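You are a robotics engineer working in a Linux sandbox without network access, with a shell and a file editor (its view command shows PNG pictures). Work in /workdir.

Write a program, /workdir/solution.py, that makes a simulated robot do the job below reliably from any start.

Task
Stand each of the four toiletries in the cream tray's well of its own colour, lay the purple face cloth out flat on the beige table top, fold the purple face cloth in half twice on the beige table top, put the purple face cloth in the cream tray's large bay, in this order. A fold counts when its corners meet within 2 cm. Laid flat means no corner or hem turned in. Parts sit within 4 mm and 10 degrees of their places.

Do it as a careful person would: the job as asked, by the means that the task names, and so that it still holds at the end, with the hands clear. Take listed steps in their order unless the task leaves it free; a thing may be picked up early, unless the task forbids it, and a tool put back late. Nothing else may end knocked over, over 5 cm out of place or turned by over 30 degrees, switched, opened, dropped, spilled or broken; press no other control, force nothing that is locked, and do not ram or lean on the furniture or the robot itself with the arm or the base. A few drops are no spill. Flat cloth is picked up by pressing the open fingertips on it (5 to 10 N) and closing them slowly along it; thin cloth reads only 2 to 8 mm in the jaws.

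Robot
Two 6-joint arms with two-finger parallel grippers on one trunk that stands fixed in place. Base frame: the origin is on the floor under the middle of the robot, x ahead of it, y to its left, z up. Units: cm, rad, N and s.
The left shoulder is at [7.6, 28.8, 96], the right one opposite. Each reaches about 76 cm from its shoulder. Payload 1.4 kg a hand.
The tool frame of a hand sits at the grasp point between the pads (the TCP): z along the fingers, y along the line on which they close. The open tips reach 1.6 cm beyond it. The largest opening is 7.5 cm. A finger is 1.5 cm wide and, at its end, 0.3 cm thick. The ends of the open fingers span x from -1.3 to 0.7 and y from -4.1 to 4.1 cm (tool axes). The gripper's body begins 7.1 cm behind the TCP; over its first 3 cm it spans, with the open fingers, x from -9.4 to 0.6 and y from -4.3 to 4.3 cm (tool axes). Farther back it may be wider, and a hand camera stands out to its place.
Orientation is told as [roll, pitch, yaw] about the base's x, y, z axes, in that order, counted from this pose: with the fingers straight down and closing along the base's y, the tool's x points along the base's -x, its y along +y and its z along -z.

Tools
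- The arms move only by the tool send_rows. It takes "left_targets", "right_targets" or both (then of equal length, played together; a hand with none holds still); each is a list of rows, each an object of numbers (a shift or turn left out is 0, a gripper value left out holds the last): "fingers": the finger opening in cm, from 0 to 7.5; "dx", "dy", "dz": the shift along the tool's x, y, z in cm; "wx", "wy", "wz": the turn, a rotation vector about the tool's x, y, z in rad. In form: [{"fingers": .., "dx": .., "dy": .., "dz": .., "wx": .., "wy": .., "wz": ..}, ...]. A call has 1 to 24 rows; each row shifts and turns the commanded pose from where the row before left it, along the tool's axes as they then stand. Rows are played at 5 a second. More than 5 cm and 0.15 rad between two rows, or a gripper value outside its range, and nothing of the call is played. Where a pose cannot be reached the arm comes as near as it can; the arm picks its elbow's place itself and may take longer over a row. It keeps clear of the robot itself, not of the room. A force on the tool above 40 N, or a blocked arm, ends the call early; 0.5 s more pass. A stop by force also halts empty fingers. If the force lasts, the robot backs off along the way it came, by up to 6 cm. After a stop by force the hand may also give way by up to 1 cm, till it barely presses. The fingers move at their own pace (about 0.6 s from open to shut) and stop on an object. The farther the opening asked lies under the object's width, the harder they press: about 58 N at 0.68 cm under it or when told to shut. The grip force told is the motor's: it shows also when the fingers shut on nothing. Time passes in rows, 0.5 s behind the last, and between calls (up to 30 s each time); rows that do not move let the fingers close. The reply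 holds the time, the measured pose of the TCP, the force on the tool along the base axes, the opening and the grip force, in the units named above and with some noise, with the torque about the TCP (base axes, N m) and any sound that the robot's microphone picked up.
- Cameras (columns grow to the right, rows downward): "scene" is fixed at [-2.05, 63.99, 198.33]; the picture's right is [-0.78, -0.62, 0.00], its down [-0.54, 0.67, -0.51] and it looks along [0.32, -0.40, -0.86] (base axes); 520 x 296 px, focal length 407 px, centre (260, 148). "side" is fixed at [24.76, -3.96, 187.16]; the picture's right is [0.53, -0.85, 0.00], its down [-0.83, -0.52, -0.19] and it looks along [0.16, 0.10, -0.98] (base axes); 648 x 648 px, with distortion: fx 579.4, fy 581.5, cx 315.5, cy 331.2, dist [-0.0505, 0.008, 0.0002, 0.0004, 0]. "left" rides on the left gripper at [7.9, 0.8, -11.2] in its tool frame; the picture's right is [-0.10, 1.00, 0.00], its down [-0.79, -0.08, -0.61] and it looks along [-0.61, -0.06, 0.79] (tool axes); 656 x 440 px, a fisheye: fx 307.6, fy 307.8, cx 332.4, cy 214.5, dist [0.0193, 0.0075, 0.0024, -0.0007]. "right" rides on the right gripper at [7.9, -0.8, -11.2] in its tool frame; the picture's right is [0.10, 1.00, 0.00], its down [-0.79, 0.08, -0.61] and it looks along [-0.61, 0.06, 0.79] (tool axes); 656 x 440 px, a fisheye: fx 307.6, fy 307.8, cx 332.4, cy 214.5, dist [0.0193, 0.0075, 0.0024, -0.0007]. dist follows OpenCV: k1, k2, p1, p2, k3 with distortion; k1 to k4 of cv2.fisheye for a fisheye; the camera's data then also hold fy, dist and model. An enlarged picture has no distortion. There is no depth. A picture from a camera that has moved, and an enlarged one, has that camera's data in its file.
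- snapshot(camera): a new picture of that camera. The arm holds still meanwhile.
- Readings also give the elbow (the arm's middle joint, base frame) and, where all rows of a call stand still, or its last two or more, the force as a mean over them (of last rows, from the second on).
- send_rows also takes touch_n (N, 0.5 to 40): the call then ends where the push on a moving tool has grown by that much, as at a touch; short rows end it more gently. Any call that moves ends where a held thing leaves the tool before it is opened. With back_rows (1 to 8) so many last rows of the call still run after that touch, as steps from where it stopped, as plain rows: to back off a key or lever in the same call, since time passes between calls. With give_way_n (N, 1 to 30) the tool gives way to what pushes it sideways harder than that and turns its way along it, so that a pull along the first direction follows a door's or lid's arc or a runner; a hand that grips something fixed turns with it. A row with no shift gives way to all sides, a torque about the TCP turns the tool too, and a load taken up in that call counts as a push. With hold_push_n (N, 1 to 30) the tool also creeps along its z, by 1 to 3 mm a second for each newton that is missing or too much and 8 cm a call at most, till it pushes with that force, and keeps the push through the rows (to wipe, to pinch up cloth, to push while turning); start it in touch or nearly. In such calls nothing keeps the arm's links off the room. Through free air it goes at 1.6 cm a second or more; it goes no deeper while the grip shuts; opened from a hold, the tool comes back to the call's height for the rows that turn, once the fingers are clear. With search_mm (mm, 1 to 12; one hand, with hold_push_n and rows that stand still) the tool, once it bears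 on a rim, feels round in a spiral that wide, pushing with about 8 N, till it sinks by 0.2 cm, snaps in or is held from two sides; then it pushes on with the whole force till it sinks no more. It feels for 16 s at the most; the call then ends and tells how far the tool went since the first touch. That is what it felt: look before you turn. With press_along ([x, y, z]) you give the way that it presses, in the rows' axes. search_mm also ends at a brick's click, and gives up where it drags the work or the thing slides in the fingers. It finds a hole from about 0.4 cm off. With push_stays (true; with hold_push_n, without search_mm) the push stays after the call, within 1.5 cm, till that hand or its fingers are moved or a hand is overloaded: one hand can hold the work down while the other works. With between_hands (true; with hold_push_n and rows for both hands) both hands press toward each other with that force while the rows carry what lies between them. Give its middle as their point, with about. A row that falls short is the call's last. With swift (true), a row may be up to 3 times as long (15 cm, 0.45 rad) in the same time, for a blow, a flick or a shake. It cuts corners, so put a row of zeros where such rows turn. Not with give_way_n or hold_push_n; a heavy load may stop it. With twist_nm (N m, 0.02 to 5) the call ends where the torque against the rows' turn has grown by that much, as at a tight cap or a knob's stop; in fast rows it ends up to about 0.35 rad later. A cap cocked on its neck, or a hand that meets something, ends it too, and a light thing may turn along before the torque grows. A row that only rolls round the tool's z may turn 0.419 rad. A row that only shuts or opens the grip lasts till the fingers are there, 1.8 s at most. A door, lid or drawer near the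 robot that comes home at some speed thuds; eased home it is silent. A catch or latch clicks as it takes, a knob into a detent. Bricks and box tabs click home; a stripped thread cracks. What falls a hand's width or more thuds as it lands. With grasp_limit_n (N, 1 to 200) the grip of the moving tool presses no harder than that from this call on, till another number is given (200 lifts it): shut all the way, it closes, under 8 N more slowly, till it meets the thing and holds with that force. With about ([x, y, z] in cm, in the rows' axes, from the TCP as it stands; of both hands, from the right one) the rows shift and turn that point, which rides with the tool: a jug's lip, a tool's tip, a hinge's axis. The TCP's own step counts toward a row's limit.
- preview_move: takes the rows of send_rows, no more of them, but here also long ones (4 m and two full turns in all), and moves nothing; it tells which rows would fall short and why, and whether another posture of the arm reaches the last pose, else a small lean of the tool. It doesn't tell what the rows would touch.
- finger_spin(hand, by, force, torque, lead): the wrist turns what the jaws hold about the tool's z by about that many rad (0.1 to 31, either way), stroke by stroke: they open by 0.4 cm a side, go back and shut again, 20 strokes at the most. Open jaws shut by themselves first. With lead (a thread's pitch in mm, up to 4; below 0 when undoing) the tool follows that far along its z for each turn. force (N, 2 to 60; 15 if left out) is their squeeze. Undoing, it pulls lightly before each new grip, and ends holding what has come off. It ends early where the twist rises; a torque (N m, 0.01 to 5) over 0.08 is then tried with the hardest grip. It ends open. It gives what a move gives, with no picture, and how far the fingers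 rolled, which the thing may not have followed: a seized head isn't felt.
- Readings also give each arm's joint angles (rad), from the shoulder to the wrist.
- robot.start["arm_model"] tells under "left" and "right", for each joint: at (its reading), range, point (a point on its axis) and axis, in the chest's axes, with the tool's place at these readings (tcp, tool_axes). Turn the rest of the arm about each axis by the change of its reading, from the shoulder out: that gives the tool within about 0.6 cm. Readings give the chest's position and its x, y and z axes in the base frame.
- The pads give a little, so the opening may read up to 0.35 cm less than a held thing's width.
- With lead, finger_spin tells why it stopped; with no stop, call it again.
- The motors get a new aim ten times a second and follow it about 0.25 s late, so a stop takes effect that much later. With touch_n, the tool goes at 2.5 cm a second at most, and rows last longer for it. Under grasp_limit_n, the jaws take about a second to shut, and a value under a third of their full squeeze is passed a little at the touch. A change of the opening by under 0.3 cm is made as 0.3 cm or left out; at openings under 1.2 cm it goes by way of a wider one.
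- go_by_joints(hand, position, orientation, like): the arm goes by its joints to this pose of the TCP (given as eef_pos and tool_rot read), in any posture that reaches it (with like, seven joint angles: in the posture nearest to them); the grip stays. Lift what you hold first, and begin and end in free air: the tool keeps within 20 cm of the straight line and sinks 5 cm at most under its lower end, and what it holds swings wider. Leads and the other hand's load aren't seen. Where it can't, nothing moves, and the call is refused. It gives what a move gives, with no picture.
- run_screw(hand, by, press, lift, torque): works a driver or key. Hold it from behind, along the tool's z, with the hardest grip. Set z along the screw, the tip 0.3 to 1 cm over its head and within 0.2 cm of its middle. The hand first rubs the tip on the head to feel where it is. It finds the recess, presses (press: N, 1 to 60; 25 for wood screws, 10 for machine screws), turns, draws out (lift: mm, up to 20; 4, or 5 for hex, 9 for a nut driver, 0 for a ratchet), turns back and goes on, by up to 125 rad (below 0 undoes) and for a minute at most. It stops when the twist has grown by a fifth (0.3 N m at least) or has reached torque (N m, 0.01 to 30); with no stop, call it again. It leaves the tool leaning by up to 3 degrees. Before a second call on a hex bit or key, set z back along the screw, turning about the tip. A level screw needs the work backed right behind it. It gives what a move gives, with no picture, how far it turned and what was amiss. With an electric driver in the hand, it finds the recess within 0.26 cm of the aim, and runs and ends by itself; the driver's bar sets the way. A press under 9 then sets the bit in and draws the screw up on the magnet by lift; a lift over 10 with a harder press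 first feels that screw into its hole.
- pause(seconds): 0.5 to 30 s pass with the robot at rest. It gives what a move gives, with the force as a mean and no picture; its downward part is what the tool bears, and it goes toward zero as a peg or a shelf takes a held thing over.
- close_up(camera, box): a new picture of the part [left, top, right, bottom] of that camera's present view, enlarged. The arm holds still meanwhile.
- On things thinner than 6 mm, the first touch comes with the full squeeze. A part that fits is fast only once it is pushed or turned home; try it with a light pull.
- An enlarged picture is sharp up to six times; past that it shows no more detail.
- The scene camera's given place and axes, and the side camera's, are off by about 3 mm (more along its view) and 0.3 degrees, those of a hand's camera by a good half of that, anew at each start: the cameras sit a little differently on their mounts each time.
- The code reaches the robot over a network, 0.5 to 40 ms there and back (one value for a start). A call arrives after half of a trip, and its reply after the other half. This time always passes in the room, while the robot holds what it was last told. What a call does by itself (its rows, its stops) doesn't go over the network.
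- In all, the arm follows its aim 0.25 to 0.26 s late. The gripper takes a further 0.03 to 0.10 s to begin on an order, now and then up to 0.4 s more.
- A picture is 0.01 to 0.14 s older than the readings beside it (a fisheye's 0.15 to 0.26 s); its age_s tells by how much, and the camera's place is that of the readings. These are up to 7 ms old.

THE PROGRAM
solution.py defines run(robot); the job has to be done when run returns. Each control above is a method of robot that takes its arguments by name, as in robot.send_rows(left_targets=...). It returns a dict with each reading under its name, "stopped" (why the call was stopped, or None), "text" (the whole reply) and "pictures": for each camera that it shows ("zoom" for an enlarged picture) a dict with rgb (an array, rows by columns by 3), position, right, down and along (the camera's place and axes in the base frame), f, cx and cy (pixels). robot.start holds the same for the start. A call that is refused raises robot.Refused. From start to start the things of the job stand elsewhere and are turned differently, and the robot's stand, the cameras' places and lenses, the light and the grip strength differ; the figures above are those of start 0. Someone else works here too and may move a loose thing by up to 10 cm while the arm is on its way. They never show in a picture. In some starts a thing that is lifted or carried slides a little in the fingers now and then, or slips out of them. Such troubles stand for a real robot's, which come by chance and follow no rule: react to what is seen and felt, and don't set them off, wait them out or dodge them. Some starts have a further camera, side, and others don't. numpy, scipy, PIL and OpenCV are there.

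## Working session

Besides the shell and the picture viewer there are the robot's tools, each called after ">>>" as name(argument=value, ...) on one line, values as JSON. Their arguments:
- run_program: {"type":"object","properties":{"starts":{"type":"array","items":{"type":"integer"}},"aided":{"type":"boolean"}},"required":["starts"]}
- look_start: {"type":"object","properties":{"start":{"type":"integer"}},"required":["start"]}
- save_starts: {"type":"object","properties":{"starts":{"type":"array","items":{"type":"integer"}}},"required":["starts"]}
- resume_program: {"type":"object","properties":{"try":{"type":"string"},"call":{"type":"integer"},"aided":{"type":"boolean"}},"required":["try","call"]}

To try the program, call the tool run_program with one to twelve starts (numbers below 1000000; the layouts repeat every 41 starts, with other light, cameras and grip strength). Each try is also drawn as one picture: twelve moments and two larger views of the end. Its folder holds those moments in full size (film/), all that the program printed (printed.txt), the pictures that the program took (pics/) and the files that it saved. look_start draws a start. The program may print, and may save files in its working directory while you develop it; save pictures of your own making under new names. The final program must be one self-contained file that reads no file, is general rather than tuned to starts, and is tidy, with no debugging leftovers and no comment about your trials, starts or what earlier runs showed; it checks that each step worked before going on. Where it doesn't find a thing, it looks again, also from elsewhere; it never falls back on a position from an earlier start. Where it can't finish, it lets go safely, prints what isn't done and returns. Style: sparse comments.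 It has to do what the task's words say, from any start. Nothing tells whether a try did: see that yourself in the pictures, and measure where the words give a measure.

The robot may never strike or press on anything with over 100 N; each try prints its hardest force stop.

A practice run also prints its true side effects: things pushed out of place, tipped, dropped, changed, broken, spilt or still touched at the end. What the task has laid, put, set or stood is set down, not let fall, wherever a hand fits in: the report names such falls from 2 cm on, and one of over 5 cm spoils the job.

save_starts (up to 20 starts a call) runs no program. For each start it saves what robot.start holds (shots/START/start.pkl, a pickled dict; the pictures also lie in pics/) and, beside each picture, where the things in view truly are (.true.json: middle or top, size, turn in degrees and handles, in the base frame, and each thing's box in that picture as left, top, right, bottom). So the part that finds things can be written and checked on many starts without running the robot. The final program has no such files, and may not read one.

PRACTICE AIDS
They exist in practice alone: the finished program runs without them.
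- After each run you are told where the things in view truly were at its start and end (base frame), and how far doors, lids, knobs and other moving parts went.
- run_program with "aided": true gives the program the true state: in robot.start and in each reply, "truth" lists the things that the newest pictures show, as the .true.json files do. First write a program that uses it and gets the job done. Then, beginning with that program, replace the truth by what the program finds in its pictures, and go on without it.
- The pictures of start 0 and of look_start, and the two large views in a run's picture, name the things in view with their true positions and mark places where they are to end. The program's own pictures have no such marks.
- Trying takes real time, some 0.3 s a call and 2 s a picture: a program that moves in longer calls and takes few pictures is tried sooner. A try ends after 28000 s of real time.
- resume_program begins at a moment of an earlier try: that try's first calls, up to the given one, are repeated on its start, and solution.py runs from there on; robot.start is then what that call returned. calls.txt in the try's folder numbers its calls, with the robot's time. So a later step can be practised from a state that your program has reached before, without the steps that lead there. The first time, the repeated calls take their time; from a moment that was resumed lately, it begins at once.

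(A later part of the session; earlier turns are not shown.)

```bash
cd /workdir; cat src/k_fold.py src/l_job.py
```

```text
def near_and_far(corners):
    """A rectangle's corners as [[near left, near right], [far left, far right]]."""
    pairs = corners[np.argsort(corners[:, 0])].reshape(2, 2, 2)
    return np.array([pair[np.argsort(-pair[:, 1])] for pair in pairs])


class Folder:
    """Folds the flat cloth toward the robot, then sideways, and carries it to the bay."""
    # layers: the radius of the fold, its distance from the lower hem when the hems meet, the fingertips' last height
    FOLDS = {1: (1.0, 14.0, 76.4), 2: (1.9, 15.1, 76.8)}
    DROP = {1: 1.2, 2: 0}
    GRIP, BEFORE, NEARER = 7.2, 6.0, 0.7
    INSET, WIDE, OFFSET = 2.3, 3.5, (0, 0)
    HANG = [(-18, 89.5), (-12.5, 84.5), (-7, 79.7), (-2, 76.7), (0, 76.0)]
    LIFT = [(0.5, 78), (2, 83), (4, 90)]
    LAY = [(7, 89.4), (6, 84.4), (3, 80), (1, 77.4), (0, 76.2)]

    def __init__(self, hands):
        self.hands, self.bot, self.world = hands, hands.bot, hands.world

    def arc(self, starts, ends, stops, rest=1):
        """Carries pinched cloth, {arm: (xy, yaw)}, along an arch given as (share of the way, height)."""
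        self.hands.carry({arm: [self.hands.carrying(arm, lifted(xy + t * (ends[arm] - xy), z), yaw) for t, z in stops]
                          for arm, (xy, yaw) in starts.items()}, rest=rest)

    def lay_over(self, ends, corners, way, layers, extra=None):
        """Carries the held hem over to `ends` in an arch, and comes again till the fold lies midway.
        `corners` gives each hand a corner of the lower hem and the way along that hem."""
        radius, goal, low = self.FOLDS[layers]
        starts = {arm: (arm.tip[:2], facing(arm.pose[1])) for arm in ends}
        arch = [(0.05, 77.2), (0.2, 81.5), (0.4, 85), (0.58, 86), (0.78, 84.5), (0.92, 81.5), (1, low + 2.5)]
        for attempt in range(4):
            self.arc(starts, ends, arch, rest=2)
            lengths = {arm: lower_length(self.bot.look(arm), *corners[arm][:1], way, corners[arm][1], radius) for arm in ends}
            excess = {arm: 0.0 if length is None else length - goal - (extra[arm] if extra else 0) for arm, length in lengths.items()}
            trace('lower', self.bot, lengths, {arm: (arm.tip[:2] - corners[arm][0]) @ way for arm in ends})
            if max(map(abs, excess.values())) < 0.4 or attempt == 3:
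                break
            ends = {arm: end - np.clip(1.5 * excess[arm], -3, 3) * way for arm, end in ends.items()}
            arch = [(0.85, 82), (0.6, 85), (0.4, 85), (0.58, 86), (0.78, 84.5)] * int(min(excess.values()) < -0.4) + arch[-2:]
        self.arc(starts, ends, [(1, low + self.DROP[layers])])

    def first_fold_plan(self, outline, place):
        """({arm: (place to pinch, tool axes)}, the way across the fold, the fold's last pose); None if the cloth lies unhandily."""
        hands, (near, far) = self.hands, near_and_far(outline.box()[0])
        middles = (near + far) / 2
        ahead, half = -left_of(unit(middles[0] - middles[1])), norm(middles[0] - middles[1]) / 2 - self.INSET
        for x in (45.5, 44.0, 42.5):
            end, options = np.array([x, place[1], 0.0]), []
            for arm, outward, offset in zip(self.bot.arms, (1, -1), self.OFFSET):
                xy = middles.mean(0) + outward * half * left_of(ahead) + offset * ahead
                options.append([])
                for side in (1, -1):
                    cost = hands.leans(arm, xy, ahead, side, [(0, 74.5, 0, self.WIDE), (0, 81, 0, self.WIDE)])
                    cost += hands.leans(arm, placed(end, [0, outward * half]), toward(end[2]), side, [(s, z, 0, self.WIDE) for s, z in self.HANG[::2]])
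                    options[-1] += [(c, xy, tool(bearing(ahead) + side * np.pi / 2, lean)) for c, lean in zip(cost, LEANS) if np.isfinite(c)]
            for pair in sorted(itertools.product(*options), key=lambda pair: pair[0][0] + pair[1][0]):
                spots = {arm: option[1:] for arm, option in zip(self.bot.arms, pair)}
                if hands.apart({arm: by_tip(lifted(xy, 75), R) for arm, (xy, R) in spots.items()}) > 4.0:
                    return spots, ahead, end
        return None

    def first_fold(self, spots, ahead, end):
        """Lifts the cloth by the middles of two hems, so that it hangs double, and lays it down so."""
        bot, hands = self.bot, self.hands
        hands.hover(spots)
        trace('mid', bot, spots, ahead)
        if hands.close_on(spots, self.WIDE):
            raise Trouble('the fingers catch no cloth')
        trace('mid', bot, spots, ahead)
        start = np.r_[(bot.left.tip + bot.right.tip)[:2] / 2, bearing(bot.left.tip - bot.right.tip) - np.pi / 2]
        half = norm(bot.left.tip - bot.right.tip) / 2 + 0.2

        def through(stops):
            return {arm: [by_tip(lifted(placed(pose, [s, outward * half]), z), turn((pose[2] - start[2]) * UP) @ spots[arm][1])
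                          for pose, s, z in stops] for arm, outward in zip(bot.arms, (1, -1))}

        hands.carry(through([(start, 0, 78), (start, 0, 89.5), (end, *self.HANG[0])]), rest=3)
        trace('film', bot, end)
        hands.carry(through([(end, *stop) for stop in self.HANG[1:]]), 2.0, rest=1)
        trace('film', bot, end)
        bot.grip(bot.arms, 5.0)
        bot.rise({arm: arm.pose[0][2] + 7 for arm in bot.arms}, step=2.5)
        return placed(end, [[-14, 14.7], [-14, -14.7]])

    def second_fold_plans(self, corners, side):
        """(cost, arm, place on the hem to lift, way to the other hem, that hem's corners, tool axes), the best first."""
        hands, plans = self.hands, []
        start, end = near_and_far(corners).transpose(1, 0, 2)[[side, 1 - side]]
        pin, opening, rolls, _ = hands.SCOOPS[2]
        edge, way = start[0] + self.GRIP * unit(start[1] - start[0]), unit((end - start).sum(0))
        for arm in self.bot.arms:
            for cost, R in hands.edge_axes(arm, [(edge + (pin - opening / 2) * way, way)], opening, rolls[0]):
                last = hands.reaching(arm, lifted(end.mean(0) - 3 * way, 76.8), facing(R))
                if last and math.cos(facing(R)) > 0 and arm.room(*last, 6.0) > 0.2:
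                    plans.append((cost + math.acos(min(-last[1][2, 2], 1)), arm, edge, way, end, R))
        stowing = self.stow_plans(np.r_[end, ((start + end) / 2)[::-1]], end[0]) if plans else []
        return sorted([(cost + (0.5 * stowing[0][0] if stowing else 3), *rest) for cost, *rest in plans], key=lambda plan: plan[0])

    def second_fold(self, plan):
        bot, hands = self.bot, self.hands
        _, arm, edge, way, end, R = plan
        bot.make_way(arm, edge, end[0])
        hands.scoop(arm, edge, way, R, 2)
        along = unit(end[1] - end[0])
        self.lay_over({arm: end[0] + (self.GRIP - self.NEARER) * along - self.BEFORE * way}, {arm: (end[0], along)}, -way, 2)
        hands.slip_out(arm, 3 * way, 6.0)
        return end[:1]

    def stow_plans(self, corners, open_corner):
        """(cost, arm, place on an open hem, inward, tool axes, the same for the bay with the hand's roll there), the best first."""
        hands, kit, plans = self.hands, self.world.pose('kit'), []
        pin, opening, rolls, _ = hands.SCOOPS[4]
        k, centre, bay = norm(corners - open_corner).argmin(), corners.mean(0), placed(kit, [BAY_X, 0])
        arms = [arm for arm in self.bot.arms if norm(bay - arm.kin.base) < 62]
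        for arm, j, side in itertools.product(arms, (k - 1, (k + 1) % 4), (1, -1)):
            along = unit(corners[j] - corners[k])
            edge = corners[k] + 6.5 * along
            inward = left_of(along) * np.sign(left_of(along) @ (centre - edge))
            stops = [(pin - opening / 2, z, rolls[0], opening) for z in (75.5, 81)] + [(pin + s, z, rolls[1], 1) for s, z in self.LIFT]
            taking = hands.leans(arm, edge, inward, side, stops)
            for quarter, roll in itertools.product((1, -1), rad([30, 20, 10])) if np.isfinite(taking).any() else ():
                body = toward(kit[2] + quarter * np.pi / 2)
                end = bay - 1.3 * body - (centre - edge) @ left_of(inward) * left_of(body)
                laying = hands.leans(arm, end, body, side, [(s, z, roll, 3) for s, z in self.LAY[::2] + [(-6, 76.6), (-6, 81)]])
                cost = taking[:, None] + laying + np.abs(LEANS[:, None] - LEANS) + 3 * (rolls[1] - roll) + 0.5 * (abs(inward[0]) < 0.7)
                if np.isfinite(cost.min()):
                    R, bay_R = (tool(bearing(way) + side * np.pi / 2, LEANS[i]) for way, i in zip((inward, body), divmod(cost.argmin(), len(LEANS))))
                    plans.append((cost.min(), arm, edge, inward, R, end, body, rolled(bay_R, body, roll)))
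        return sorted(plans, key=lambda plan: plan[0])

    def stow(self, plan):
        """Carries the stack by an open hem, lays it out along the bay and strokes that hem flat."""
        bot, hands, kit = self.bot, self.hands, self.world.pose('kit')
        _, arm, edge, inward, R, end, body, bay_R = plan

        def along(xy, way, axes, stops):
            return [by_tip(lifted(xy + s * way, z), axes) for s, z in stops]

        bot.make_way(arm, edge, end)
        hands.scoop(arm, edge, inward, R, 4)
        lift = along(arm.tip[:2], inward, rolled(R, inward, hands.SCOOPS[4][2][1]), self.LIFT)
        up, down = (arm.column(arm.kin.inverse(*pose)[0], np.array([95, 98, 101])) for pose in (lift[-1], *along(end, body, bay_R, self.LAY[:1])))
        over = np.linspace(up[-1], down[-1], 12)
        hands.carry({arm: lift + list(zip(*arm.kin.forward(np.r_[up[:-1], over])[:2]))}, 3.0, 2)
        bot.look(arm)
        moved = self.world.pose('kit')
        shift, turned = placed(moved, within(kit, end)) - end, wrap(moved[2] - kit[2])
        end, body, bay_R = end + shift, toward(bearing(body) + turned), turn(turned * UP) @ bay_R
        down = [(p + lifted(shift, 0), axes) for p, axes in zip(*arm.kin.forward(down[::-1])[:2])]
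        hands.carry({arm: down + along(end, body, bay_R, self.LAY)}, 2.0, 1)
        trace('laid', bot, {arm: end})
        bot.play({arm: along(end, body, bay_R, [(-1, 76.3)])}, fingers=3.0, rest=2)
        bot.play({arm: along(end, body, bay_R, [(-3.5, 76.5), (-6, 76.7)])}, step=1.5)
        bot.rise({arm: arm.pose[0][2] + 7}, step=2.5)


class RedTray:
    """Slides the emptied red tray out of the cloth's way, and back."""

    def __init__(self, hands):
        self.hands, self.bot, self.world = hands, hands.bot, hands.world
        self.home, self.slides = None, 0

    def make_room(self, outline):
        """Slides the tray toward the table's edge or along it, if the cloth's place gains by that; tells whether it did."""
        world = self.world
        if 'red' not in world.known or self.slides > 5:
            return False
        pose = world.pose('red')
        self.home = pose if self.home is None else self.home
        score, square = best_place(self.bot, pose)[0], pose[2] - wrap(pose[2], np.pi / 2)
        limit = min(world.pose('table')[1] - TABLE_SIZE[1] / 2 + 4.8, pose[1])
        goals = [[pose[0], y, square] for y in np.linspace(pose[1], limit, 6)[1:]] + [[x, pose[1], square] for x in (64, 67)]
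        gains = [(best_place(self.bot, goal)[0] - score - 0.015 * norm(goal - pose), goal) for goal in np.array(goals)
                 if all(box_distance(within(at, outline.ring), RED_HALF).min() > 0 for at in np.linspace(pose, goal, 8)[1:]) and self.grips(goal)]
        gain, goal = max(gains, key=lambda g: g[0], default=(0, None))
        if gain > 0.45:
            self.slides += 1
            self.slide(goal)
        return gain > 0.45

    def put_back(self):
        """True once the tray is seen where it stood."""
        if self.home is None:
            return True
        self.bot.watch({self.bot.right: self.world.pose('red')[:2]})
        pose = self.world.pose('red')
        if norm(pose[:2] - self.home[:2]) < 2.0 and abs(wrap(pose[2] - self.home[2], np.pi / 2)) < 0.2:
            return True
        self.slide(self.home)
        return False

    def grips(self, goal):
        """(cost, place on the rim, tool axes) for each grip that can slide the tray to `goal`."""
        world, options = self.world, []
        for outward in circle(4):
            rim = outward * (RED_HALF - 0.25)
            spots = [(placed(at, rim), at[:2] - placed(at, outward)) for at in (world.pose('red'), goal)]
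            if min(world.on_table(xy) for xy, _ in spots) > 3:
                options += [(cost + 0.5 * spots[0][1][1], rim, R) for cost, R in self.hands.edge_axes(self.bot.right, spots, 3.0, ignore=['red'])]
        return options

    def slide(self, goal):
        bot, hands, world, arm = self.bot, self.hands, self.world, self.bot.right
        pose = world.pose('red')
        goal = np.r_[goal[:2], pose[2] + wrap(goal[2] - pose[2], np.pi / 2)]
        _, rim, R = min(self.grips(goal), key=lambda option: option[0], default=[None] * 3)
        if rim is None:
            raise Trouble('the red tray cannot be gripped')
        view = hands.hover({arm: (placed(pose, rim), R)})[arm]
        seen = world.pose('red')
        if norm(seen[:2] - pose[:2]) > 2 or abs(seen[2] - pose[2]) > 0.2:
            raise Trouble('the red tray has moved')
        xy = placed(seen, rim)
        bot.play({arm: [by_tip(lifted(xy, z), R) for z in (77.5, 75.5, 74.5)]}, step=2.0, fingers=3.0, rest=1)
        bot.grip([arm], 0.0)
        trace('rim', bot, arm.opening, arm.tip, xy, view.confirms)
        if not 0.1 < arm.opening < 1.2:
            raise Trouble('the fingers missed the red tray')
        grip, z = within(seen, arm.tip), arm.tip[2] + 0.15
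        way = [by_tip(lifted(placed(at, grip), z), turn((at[2] - seen[2]) * UP) @ R) for at in np.linspace(seen, goal, 6)[1:]]
        bot.play({arm: way}, step=1.5, rest=2)
        world.put('red', goal)
        hands.release([arm])
        bot.look(arm)


class Cloth:
    """Takes the cloth from flat over the two folds into the bay, and starts over where a look shows a step has failed."""

    def __init__(self, bot, centre):
        self.bot, self.world, self.hands = bot, bot.world, ClothHands(bot)
        self.flattener, self.folder, self.tray = Flattener(self.hands), Folder(self.hands), RedTray(self.hands)
        self.centre = centre
        self.folds, self.side, self.open_corners = 0, 0, np.zeros((0, 2))

    def look(self):
        z = TABLE_Z + 0.3
        outline = None if self.centre is None else self.hands.observe(self.centre, z)
        views = self.bot.scan()
        while outline is None:
            view = next(views, None)
            if view is None:
                raise Hopeless('the cloth is not found')
            glimpse = Outline([view], view.origin, 60)
            if glimpse.found:
                outline = self.hands.observe(glimpse.centre, z)
        self.centre = outline.centre
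        return outline

    @staticmethod
    def folds_shown(outline):
        """How often the cloth is folded in half, if its outline is a clean rectangle of such a size; else None."""
        corners, gaps = outline.box()
        lengths = np.sort(norm(corners - np.roll(corners, 1, 0)))
        whole, half = np.abs(lengths - CLOTH_SIDE) < 1.5, np.abs(lengths - CLOTH_SIDE / 2 - 0.9) < 2.2
        trace('shape', None, lengths, gaps, outline.area / CLOTH_SIDE ** 2)
        if whole.all() and gaps.max() < 0.9 and outline.area > 0.95 * CLOTH_SIDE ** 2:
            return 0
        if half[:2].all() and whole[2:].all() and gaps.max() < 2.0:
            return 1
        return 2 if half.all() and gaps.max() < 2.4 else None

    def in_bay(self, outline):
        local = within(self.world.pose('kit'), outline.centre) - [BAY_X, 0]
        return abs(local[0]) < 5 and abs(local[1]) < 10

    def inspect(self, outline):
        corners = outline.box()[0]
        spots = []
        for xy in self.open_corners:
            k = norm(corners - xy).argmin()
            spots.append((corners[k], unit(unit(corners[k] - corners[k - 1]) + unit(corners[k] - corners[k - 3]))))
        self.hands.peek(spots)
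        return True

    def step(self):
        """Does the next thing; True once the cloth lies folded in the bay."""
        self.hands.let_go()
        outline = self.look()
        shown, corners = self.folds_shown(outline), outline.box()[0]
        trace('stage', self.bot, self.folds, shown, self.side)
        if self.folds == 2 and self.in_bay(outline):
            return self.inspect(outline)
        if shown == 0:
            plan = self.folder.first_fold_plan(outline)
            if plan:
                self.folds, self.side = 1, plan[1]
                self.open_corners = self.folder.first_fold(outline, *plan)
                self.centre = (outline.centre + self.open_corners.mean(0)) / 2
                return False
        if shown == 1 and self.folds and self.inspect(outline):
            plans = self.folder.second_fold_plans(corners, self.side)
            if plans:
                self.open_corners, self.folds = self.folder.second_fold(plans[0]), 2
                self.centre = (outline.centre + plans[0][4].mean(0)) / 2
                return False
        if shown == 2 and self.folds == 2 and self.inspect(outline):
            plans = self.folder.stow_plans(corners, self.open_corners[0])
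            if plans:
                self.folder.stow(plans[0])
                _, _, edge, inward, _, end, body, _ = plans[0]
                self.open_corners = placed(np.r_[end - 6.5 * body, bearing(body)], within(np.r_[edge, bearing(inward)], self.open_corners))
                self.centre = placed(self.world.pose('kit'), [BAY_X, 0])
                return False
        if self.tray.make_room(outline):
            return False
        layered = self.folds if outline.area < (1.2, 0.65, 0.42)[self.folds] * CLOTH_SIDE ** 2 else 0
        if self.folds:
            self.flattener.own_corners, self.folds = self.open_corners, 0
        place = best_place(self.bot, self.world.pose('red') if 'red' in self.world.known else None)[1]
        self.centre = self.flattener.advance(outline, place, layered)
        return False


def persist(step, tries):
    """Repeats a step till it reports its work done."""
    for _ in range(tries):
        try:
            if step():
                return True
        except (Trouble, ValueError, IndexError, np.linalg.LinAlgError) as trouble:
            trace('trouble', None, trouble)
        except Hopeless as reason:
            print(reason)
            break
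    return False
```

```bash
cd /workdir; cat src/g_toiletries.py
```

```text
def grip_length(colour):
    return max(TOILETRIES[colour][1] - 3.0, 3.7)


def upright(axis):
    return axis[2] > 0.8


def holds(colour, standing):
    """The ways to hold a toiletry: the fingers' angles to its axis, and its foot in tool axes."""
    if standing:
        leans, grip, deep = rad(np.arange(0, 56, 5)), grip_length(colour), 0.0
    else:
        leans, grip, deep = rad(np.r_[-140:-34:5, 35:141:5]), grip_length(colour) - 0.6, max(2.3 - TOILETRIES[colour][0], 0)
    return leans, np.c_[grip * np.sin(leans), 0 * leans, grip * np.cos(leans) + deep]


class Toiletries:
    """Finds the four toiletries and stands them in their wells."""

    def __init__(self, bot):
        self.bot, self.world = bot, bot.world
        self.cloth = np.zeros((0, 2))
        self.lost_at, self.failures = {}, collections.Counter()

    def missing(self):
        held = {arm.held[0] for arm in self.bot.arms if arm.held}
        return set(TOILETRIES) - set(self.world.toiletries()) - held

    def note(self, view, lying=False):
        world = self.world
        for colour in sorted(self.missing() | {c for c, (_, axis) in world.loose.items() if upright(axis)}):
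            found = find_toiletry(view, colour, world)
            if found is None and lying and colour not in world.loose:
                found = find_toiletry(view, colour, world, lying=True)
            if found is not None:
                world.loose[colour] = found
        v, u = np.nonzero(grown(view.colour('purple'), -4)[::4, ::4])
        xy = view.on_plane(np.c_[u, v] * 4.0, TABLE_Z + 1)
        self.cloth = np.r_[self.cloth, xy[(world.on_table(xy) > 0) & (norm(xy - view.origin[:2]) < 45)][::5]]

    def survey(self):
        bot, world, left, right = self.bot, self.world, self.bot.left, self.bot.right
        bot.move(right, right.pose[0] + [-5, 0, 1])
        bot.play({left: [(np.array([26, 26, 98.0]), tool(0.0)), (np.array([21, 45, 98.0]), tool(0.0))],
                  right: [(np.array([19, -33, 98.0]), tool(0.0)), (np.array([20, -22, 98.0]), tool(0.4))]}, rest=2)
        views = [bot.look(arm) for arm in bot.arms]
        for turned, ahead in ((0.0, 13), (-0.8, 14), (0.8, 16)):
            targets = {arm: world.pose(name)[:2] if name in world.known else before_it
                       for arm, name, before_it in ((left, 'kit', [42, 45]), (right, 'red', [34, -12]))}
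            views += bot.watch(targets, turned, ahead)
        world.leaflet = find_leaflet(views + bot.room_views[:1], world.pose('table'))
        for view in views:
            self.note(view)

    def hunt(self):
        """Looks over the table from place after place till everything is found."""
        for turned in (0.0, 0.7, -0.7):
            views = self.bot.scan([self.lost_at[c] for c in sorted(self.missing()) if c in self.lost_at], turned)
            while self.missing() or 'kit' not in self.world.known:
                view = next(views, None)
                if view is None:
                    break
                self.note(view, lying=True)
        if self.missing() or 'kit' not in self.world.known:
            raise Hopeless('not found: ' + (', '.join(f'the {c} toiletry' for c in sorted(self.missing())) or 'the cream tray'))

    def stances(self, arm, colour, goal, leans, feet, spare, stretch=0.0):
        """For each way of holding the toiletry, the cost and the best pose of the hand when the toiletry is at `goal`."""
        foot, axis = goal
        if upright(axis):
            frame, spins = turn(arm.heading(foot) * UP), rad(np.arange(-135, 136, 15))
        else:
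            frame, spins = turn(bearing(axis) * UP) @ turn([0, math.acos(axis[2]), 0]), np.array([0, np.pi])
        R = frame @ tool(*np.meshgrid(spins, leans))
        p, opening = foot - apply(R, feet[:, None]), min(2 * TOILETRIES[colour][0] + spare, 7.5)
        gap = arm.room(p, R, opening, [colour], 0.95 - stretch)
        for up, elbow in ((3, 0.88), (7, 0.72)):
            if (gap > 0.15).any():
                gap[gap > 0.15] = np.minimum(gap[gap > 0.15], arm.room(p[gap > 0.15] + up * UP, R[gap > 0.15], opening, [colour], elbow - stretch))
        slant = np.arccos(np.clip(-R[..., 2, 2], -1, 1))
        cost = 1.5 / (np.clip(gap, 0.15, 2.0) + 0.3) + 0.3 * np.abs(wrap(facing(R) - arm.heading(foot)))
        cost = np.where((gap > 0.15) & (slant < 1.0), cost + 0.7 * np.abs(slant - 0.2) + 6 * np.maximum(slant - 0.55, 0), np.inf)
        best = np.arange(len(leans)), cost.argmin(1)
        return cost[best], p[best], R[best]

    def plans(self, colour, at, goals):
        """(cost, goal, the hand's pose at the pick, arm) for carrying the toiletry from `at` to these goals."""
        leans, feet = holds(colour, upright(at[1]))
        plans = []
        for arm in [arm for arm in self.bot.arms if norm(at[0][:2] - arm.kin.base) < 72]:
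            cost, p, R = self.stances(arm, colour, at, leans, feet, 2.4)
            k = np.nonzero(np.isfinite(cost))[0]
            for goal in [goal for goal in goals if len(k) and norm(goal[0][:2] - arm.kin.base) < 72]:
                total = cost[k] + self.stances(arm, colour, goal, leans[k], feet[k], 1.2)[0]
                plans.append((total.min() + 0.7 * self.failures[colour, arm.name], goal, (p[k[total.argmin()]], R[k[total.argmin()]]), arm))
        return [plan for plan in plans if np.isfinite(plan[0])]

    def bare_places(self, colour, near=(34, 6)):
        """Places between the arms with nothing about them, the best first."""
        world = self.world
        xy = np.stack(np.mgrid[29:53:3.0, -18:32:3.0], -1).reshape(-1, 2)
        room = np.minimum(world.clearance(lifted(xy, 75.0), [colour]), world.on_table(xy))
        room = np.minimum(room, box_distance(within(world.pose('kit'), xy), KIT_HALF))
        if len(self.cloth):
            room = np.minimum(room, norm(xy[:, None] - self.cloth).min(1))
        cost, places = np.where(room > 4, norm(xy - near) / 10 - np.minimum(room, 10), np.inf), []
        while len(places) < 4 and np.isfinite(cost.min()):
            places.append(xy[cost.argmin()])
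            cost[norm(xy - places[-1]) < 5] = np.inf
        return places

    def options(self, colour):
        """Plans into the well, else to a place from which it can be reached, else to lay the toiletry more handily."""
        at, seat = self.world.loose[colour], (self.world.seat(colour), UP)
        r, h, _ = TOILETRIES[colour]
        found = self.plans(colour, at, [seat]) if upright(at[1]) else []
        if any(plan[0] < 3.5 for plan in found):
            return found
        spots = [xy for xy in self.bare_places(colour) if not upright(at[1]) or norm(xy - at[0][:2]) > 7]
        for cost, goal, *rest in self.plans(colour, at, [(lifted(xy, TABLE_Z), UP) for xy in spots]):
            onward = min((plan[0] for plan in self.plans(colour, goal, [seat])), default=20)
            found.append((cost + onward + 0.4, goal, *rest))
        if not found and not upright(at[1]):
            goals = [(lifted(xy - a * h / 2, TABLE_Z + r), lifted(a, 0)) for xy in spots[:2] for a in circle(12)]
            found = [(cost + 8 + 3 * goal[1][:2] @ unit(goal[0][:2] - arm.kin.base), goal, grasp, arm)
                     for cost, goal, grasp, arm in self.plans(colour, at, goals)]
        return found

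    def choose(self):
        """The next toiletry and its plan; the short ones go first, so that the tall ones are not in their way."""
        options = []
        for rank, colour in enumerate(TOILETRIES):
            if colour in self.world.loose and not any(option[0] < 3.0 + 0.3 * rank for option in options):
                options += [(cost + 0.3 * rank, colour, *rest) for cost, *rest in self.options(colour)]
        if not options:
            self.world.loose.clear()
            raise Trouble('no toiletry can be reached')
        return min(options, key=lambda option: option[0])[1:]

    def lose(self, colour, xy):
        self.world.loose.pop(colour, None)
        self.world.filled.discard(colour)
        self.lost_at[colour] = xy[:2]

    def pick(self, arm, colour, grasp):
        bot, world = self.bot, self.world
        (r, h, _), (foot, axis), (p, R) = TOILETRIES[colour], world.loose[colour], grasp
        wide = min(2 * r + 2.4, 7.5)
        bot.go({arm: (lifted(p, foot[2] + (h + 3.5 if upright(axis) else r + 4.5)), R)}, fingers=wide, rest=2)
        seen = find_toiletry(bot.look(arm), colour, world, foot, 14, not upright(axis))
        if seen is None:
            self.lose(colour, foot)
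            raise Trouble(f'the {colour} one is not where it was')
        world.loose[colour] = seen
        if norm((seen[0] - foot)[:2]) > 1.5 or seen[1] @ axis < 0.97:
            raise Trouble(f'the {colour} one has moved')
        swing = turn(np.cross(axis, seen[1]) * UP)
        p, R = seen[0] + swing @ (p - foot), swing @ R
        if not bot.play({arm: [(lifted(p, arm.pose[0][2] - 0.7), R), (p, R)]}, step=2.0, rest=1):
            raise Trouble(f'met something at the {colour} one')
        if norm(arm.pose[0] - p) > 0.2:
            bot.settle(arm, p, R, 0.2)
        bot.grip([arm], 2 * r * CAP_SHARE - 0.9, rest=3)
        if abs(arm.opening - 2 * r + 0.1) > 0.45:
            bot.grip([arm], 7.5 if arm.opening > 2 * r else wide, rest=2)
            self.lose(colour, foot)
            raise Trouble(f'the fingers did not close on the {colour} one')
        arm.hold(colour, seen[0] + ((arm.pose[0] - seen[0] - seen[1] * grip_length(colour)) @ R[:, 1]) * R[:, 1], seen[1])
        del world.loose[colour]

    def measure(self, arm, view):
        """Finds how the toiletry sits in the fingers; it may have slid or swung in them."""
        colour, foot, axis = arm.load()
        if not arm.holds():
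            raise Trouble(f'the {colour} one has left the fingers')
        p, R = arm.pose
        fits = []
        for slid, swung in itertools.product((0, 0.7, 1.4, 2.1, -0.7), (0, -0.12, 0.12)):
            swing = turn(swung * R[:, 1])
            fit = fit_toiletry(view, colour, p + swing @ (foot - p) - slid * UP, swing @ axis, [0.3, 0.3, 0.3], 0.05, (FLANK, BASE, SHOULDER))
            fits.append((fit[2].sum() - 0.15 * norm(fit[0] - foot), *fit))
            if fits[0][3][[BASE, SHOULDER]].min() > 0.7 and fits[0][3][FLANK] > 0.3:
                break
        score, foot, axis, shares = max(fits, key=lambda f: f[0])
        trace('load', self.bot, arm, view, foot, axis, shares)
        if score > 1.0:
            arm.hold(colour, foot, axis)

    def stance(self, arm, goal):
        """The best axes for the hand that brings its load to `goal`, or None."""
        colour, foot, axis = arm.held
        for stretch in (0.0, 0.2):
            cost, _, R = self.stances(arm, colour, goal, np.array([math.atan2(-axis[0], -axis[2])]), foot[None], 1.2, stretch)
            if np.isfinite(cost[0]):
                return R[0]
        return None

    @staticmethod
    def bringing(arm, foot, axis, R):
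        """The tool pose nearest to the axes R at which the load has this foot and axis."""
        now = R @ arm.held[2]
        R = turn(unit(np.cross(now, axis)) * math.acos(min(now @ axis, 1.0))) @ R
        return foot - R @ arm.held[1], R

    def gate(self, arm, colour, R):
        """A pose near the well from which the camera sees its ring clear of the toiletry's foot."""
        r, seat = TOILETRIES[colour][0], self.world.seat(colour)
        sight = unit(R @ (arm.held[1] - CAMERA))
        across_sight = unit(np.cross(np.cross(sight, UP), sight))
        for up in (4.5, 6.5, 9, 12):
            shift = max(0.8 - (2 * r + 0.5) * sight[2] - (up - 1.75) * norm(sight[:2]), 0)
            pose = self.bringing(arm, seat + up * UP + shift * across_sight, UP, R)
            if arm.room(*pose, arm.opening, elbow=0.72, flying=True) > 0.7:
                return pose
        return self.bringing(arm, seat + 5.5 * UP, UP, R)

    def lower(self, arm, foot, axis, R):
        """Sets the load down; tells whether it got all the way."""
        self.bot.move(arm, *self.bringing(arm, foot + 0.5 * UP, axis, R), step=1.0, press=True)
        self.bot.move(arm, *self.bringing(arm, foot - 0.5 * UP, axis, R), step=0.5, rest=1, press=True)
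        return arm.load()[1][2] < foot[2] + 0.7

    def feel_for_well(self, arm, seat):
        down = arm.read_R.T @ -UP
        self.bot.send({arm: [{}] * 3}, hold_push_n=7, search_mm=6, press_along=down.tolist())
        arm.aim = None
        return arm.load()[1][2] < seat[2] + 0.7

    def let_go(self, arm):
        colour, foot, axis = arm.load()
        r, h, _ = TOILETRIES[colour]
        self.bot.move(arm, arm.pose[0] - 0.1 * UP)
        self.bot.grip([arm], 2 * r + 1.2, rest=2)
        arm.held = None
        self.bot.rise({arm: foot[2] + (h + 3.5 if upright(axis) else r + 4.5)}, step=2.5, rest=2)
        return self.bot.look(arm)

    def line_up(self, arm, colour, R):
        """Brings the load just over its ring; False if it has left the fingers or the tray has moved."""
        bot, world = self.bot, self.world
        bot.go({arm: self.bringing(arm, world.seat(colour) + 3.6 * UP, UP, R)}, rest=0)
        for _ in range(3):
            goal = lifted(world.seat(colour), RING_Z + 0.7)
            bot.settle(arm, *self.bringing(arm, goal, UP, R), 0.07)
            bot.look(arm)
            if not arm.holds() or norm((world.seat(colour) - goal)[:2]) > 1.2:
                return False
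            if norm((arm.load()[1] - world.seat(colour))[:2]) < 0.1:
                break
        return True

    def insert(self, arm):
        bot, world, colour = self.bot, self.world, arm.held[0]
        for attempt in range(5):
            seat = world.seat(colour)
            R = self.stance(arm, (seat, UP))
            if R is None:
                break
            bot.make_way(arm, seat)
            bot.go({arm: self.gate(arm, colour, R)}, rest=2)
            view = bot.look(arm)
            self.measure(arm, view)
            if 'kit' not in view.confirms and attempt % 2 == 0:
                bot.watch({arm: world.pose('kit')[:2]})
                continue
            if norm(world.seat(colour) - seat) > 2 or not (self.line_up(arm, colour, R) or attempt == 4):
                continue
            if self.lower(arm, world.seat(colour), UP, R) or self.feel_for_well(arm, world.seat(colour)):
                world.filled.add(colour)
                if not is_seated(self.let_go(arm), colour, world):
                    self.check_wells([colour])
                return
            bot.rise({arm: arm.pose[0][2] + 2})
        raise Trouble(f'the {colour} one does not go into its well')

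    def set_down(self, arm, goal):
        (foot, axis), colour = goal, arm.held[0]
        R = self.stance(arm, goal)
        if R is None:
            raise Trouble(f'the {colour} one cannot be set down there')
        self.bot.make_way(arm, foot)
        self.bot.go({arm: self.bringing(arm, foot + 3 * UP, axis, R)}, rest=2)
        self.measure(arm, self.bot.look(arm))
        self.lower(arm, foot, axis, R)
        self.world.loose[colour] = goal
        seen = find_toiletry(self.let_go(arm), colour, self.world, foot, 5, not upright(axis))
        self.world.loose[colour] = seen or goal

    def put_aside(self, arm):
        """Sets the load down on a bare place, upright if the hold allows it."""
        colour, _, axis = arm.load()
        r, h, _ = TOILETRIES[colour]
        spots = self.bare_places(colour)
        goals = [(lifted(xy, TABLE_Z), UP) for xy in spots]
        goals += [(lifted(xy - a * h / 2, TABLE_Z + r), lifted(a, 0)) for xy in spots for a in circle(12)]
        goal = next((goal for goal in goals if self.stance(arm, goal) is not None), None)
        if goal is None:
            raise Trouble(f'no place to set the {colour} one down')
        self.set_down(arm, goal)

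    def check_wells(self, colours):
        """Looks at the wells from up to three sides, and takes a toiletry that none shows seated for lost."""
        for turned in (0.0, 0.9, -0.9):
            if colours:
                view, = self.bot.watch({self.bot.left: np.mean([self.world.seat(c)[:2] for c in colours], 0)}, turned, 15)
                colours = [c for c in colours if not is_seated(view, c, self.world)]
        for colour in colours:
            self.lose(colour, self.world.seat(colour))
        return not colours

    def step(self):
        """Does the next thing; True once all four stand in their wells."""
        for arm in self.bot.arms:
            if arm.held and not arm.holds():
                self.lose(arm.held[0], arm.pose[0])
                arm.held = None
            elif arm.held:
                self.put_aside(arm)
        if len(self.world.filled) == len(TOILETRIES):
            return self.check_wells(sorted(TOILETRIES))
        self.hunt()
        colour, goal, grasp, arm = self.choose()
        trace('carry', self.bot, colour, arm.name, goal[0], goal[1], np.degrees(np.arccos(-grasp[1][2, 2])))
        to_well = norm(goal[0] - self.world.seat(colour)) < 1
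        self.failures[colour, arm.name] += 1
        self.bot.make_way(arm, grasp[0], goal[0])
        self.pick(arm, colour, grasp)
        if to_well:
            self.insert(arm)
        else:
            self.set_down(arm, goal)
        self.failures[colour, arm.name] -= 1
        return False
```

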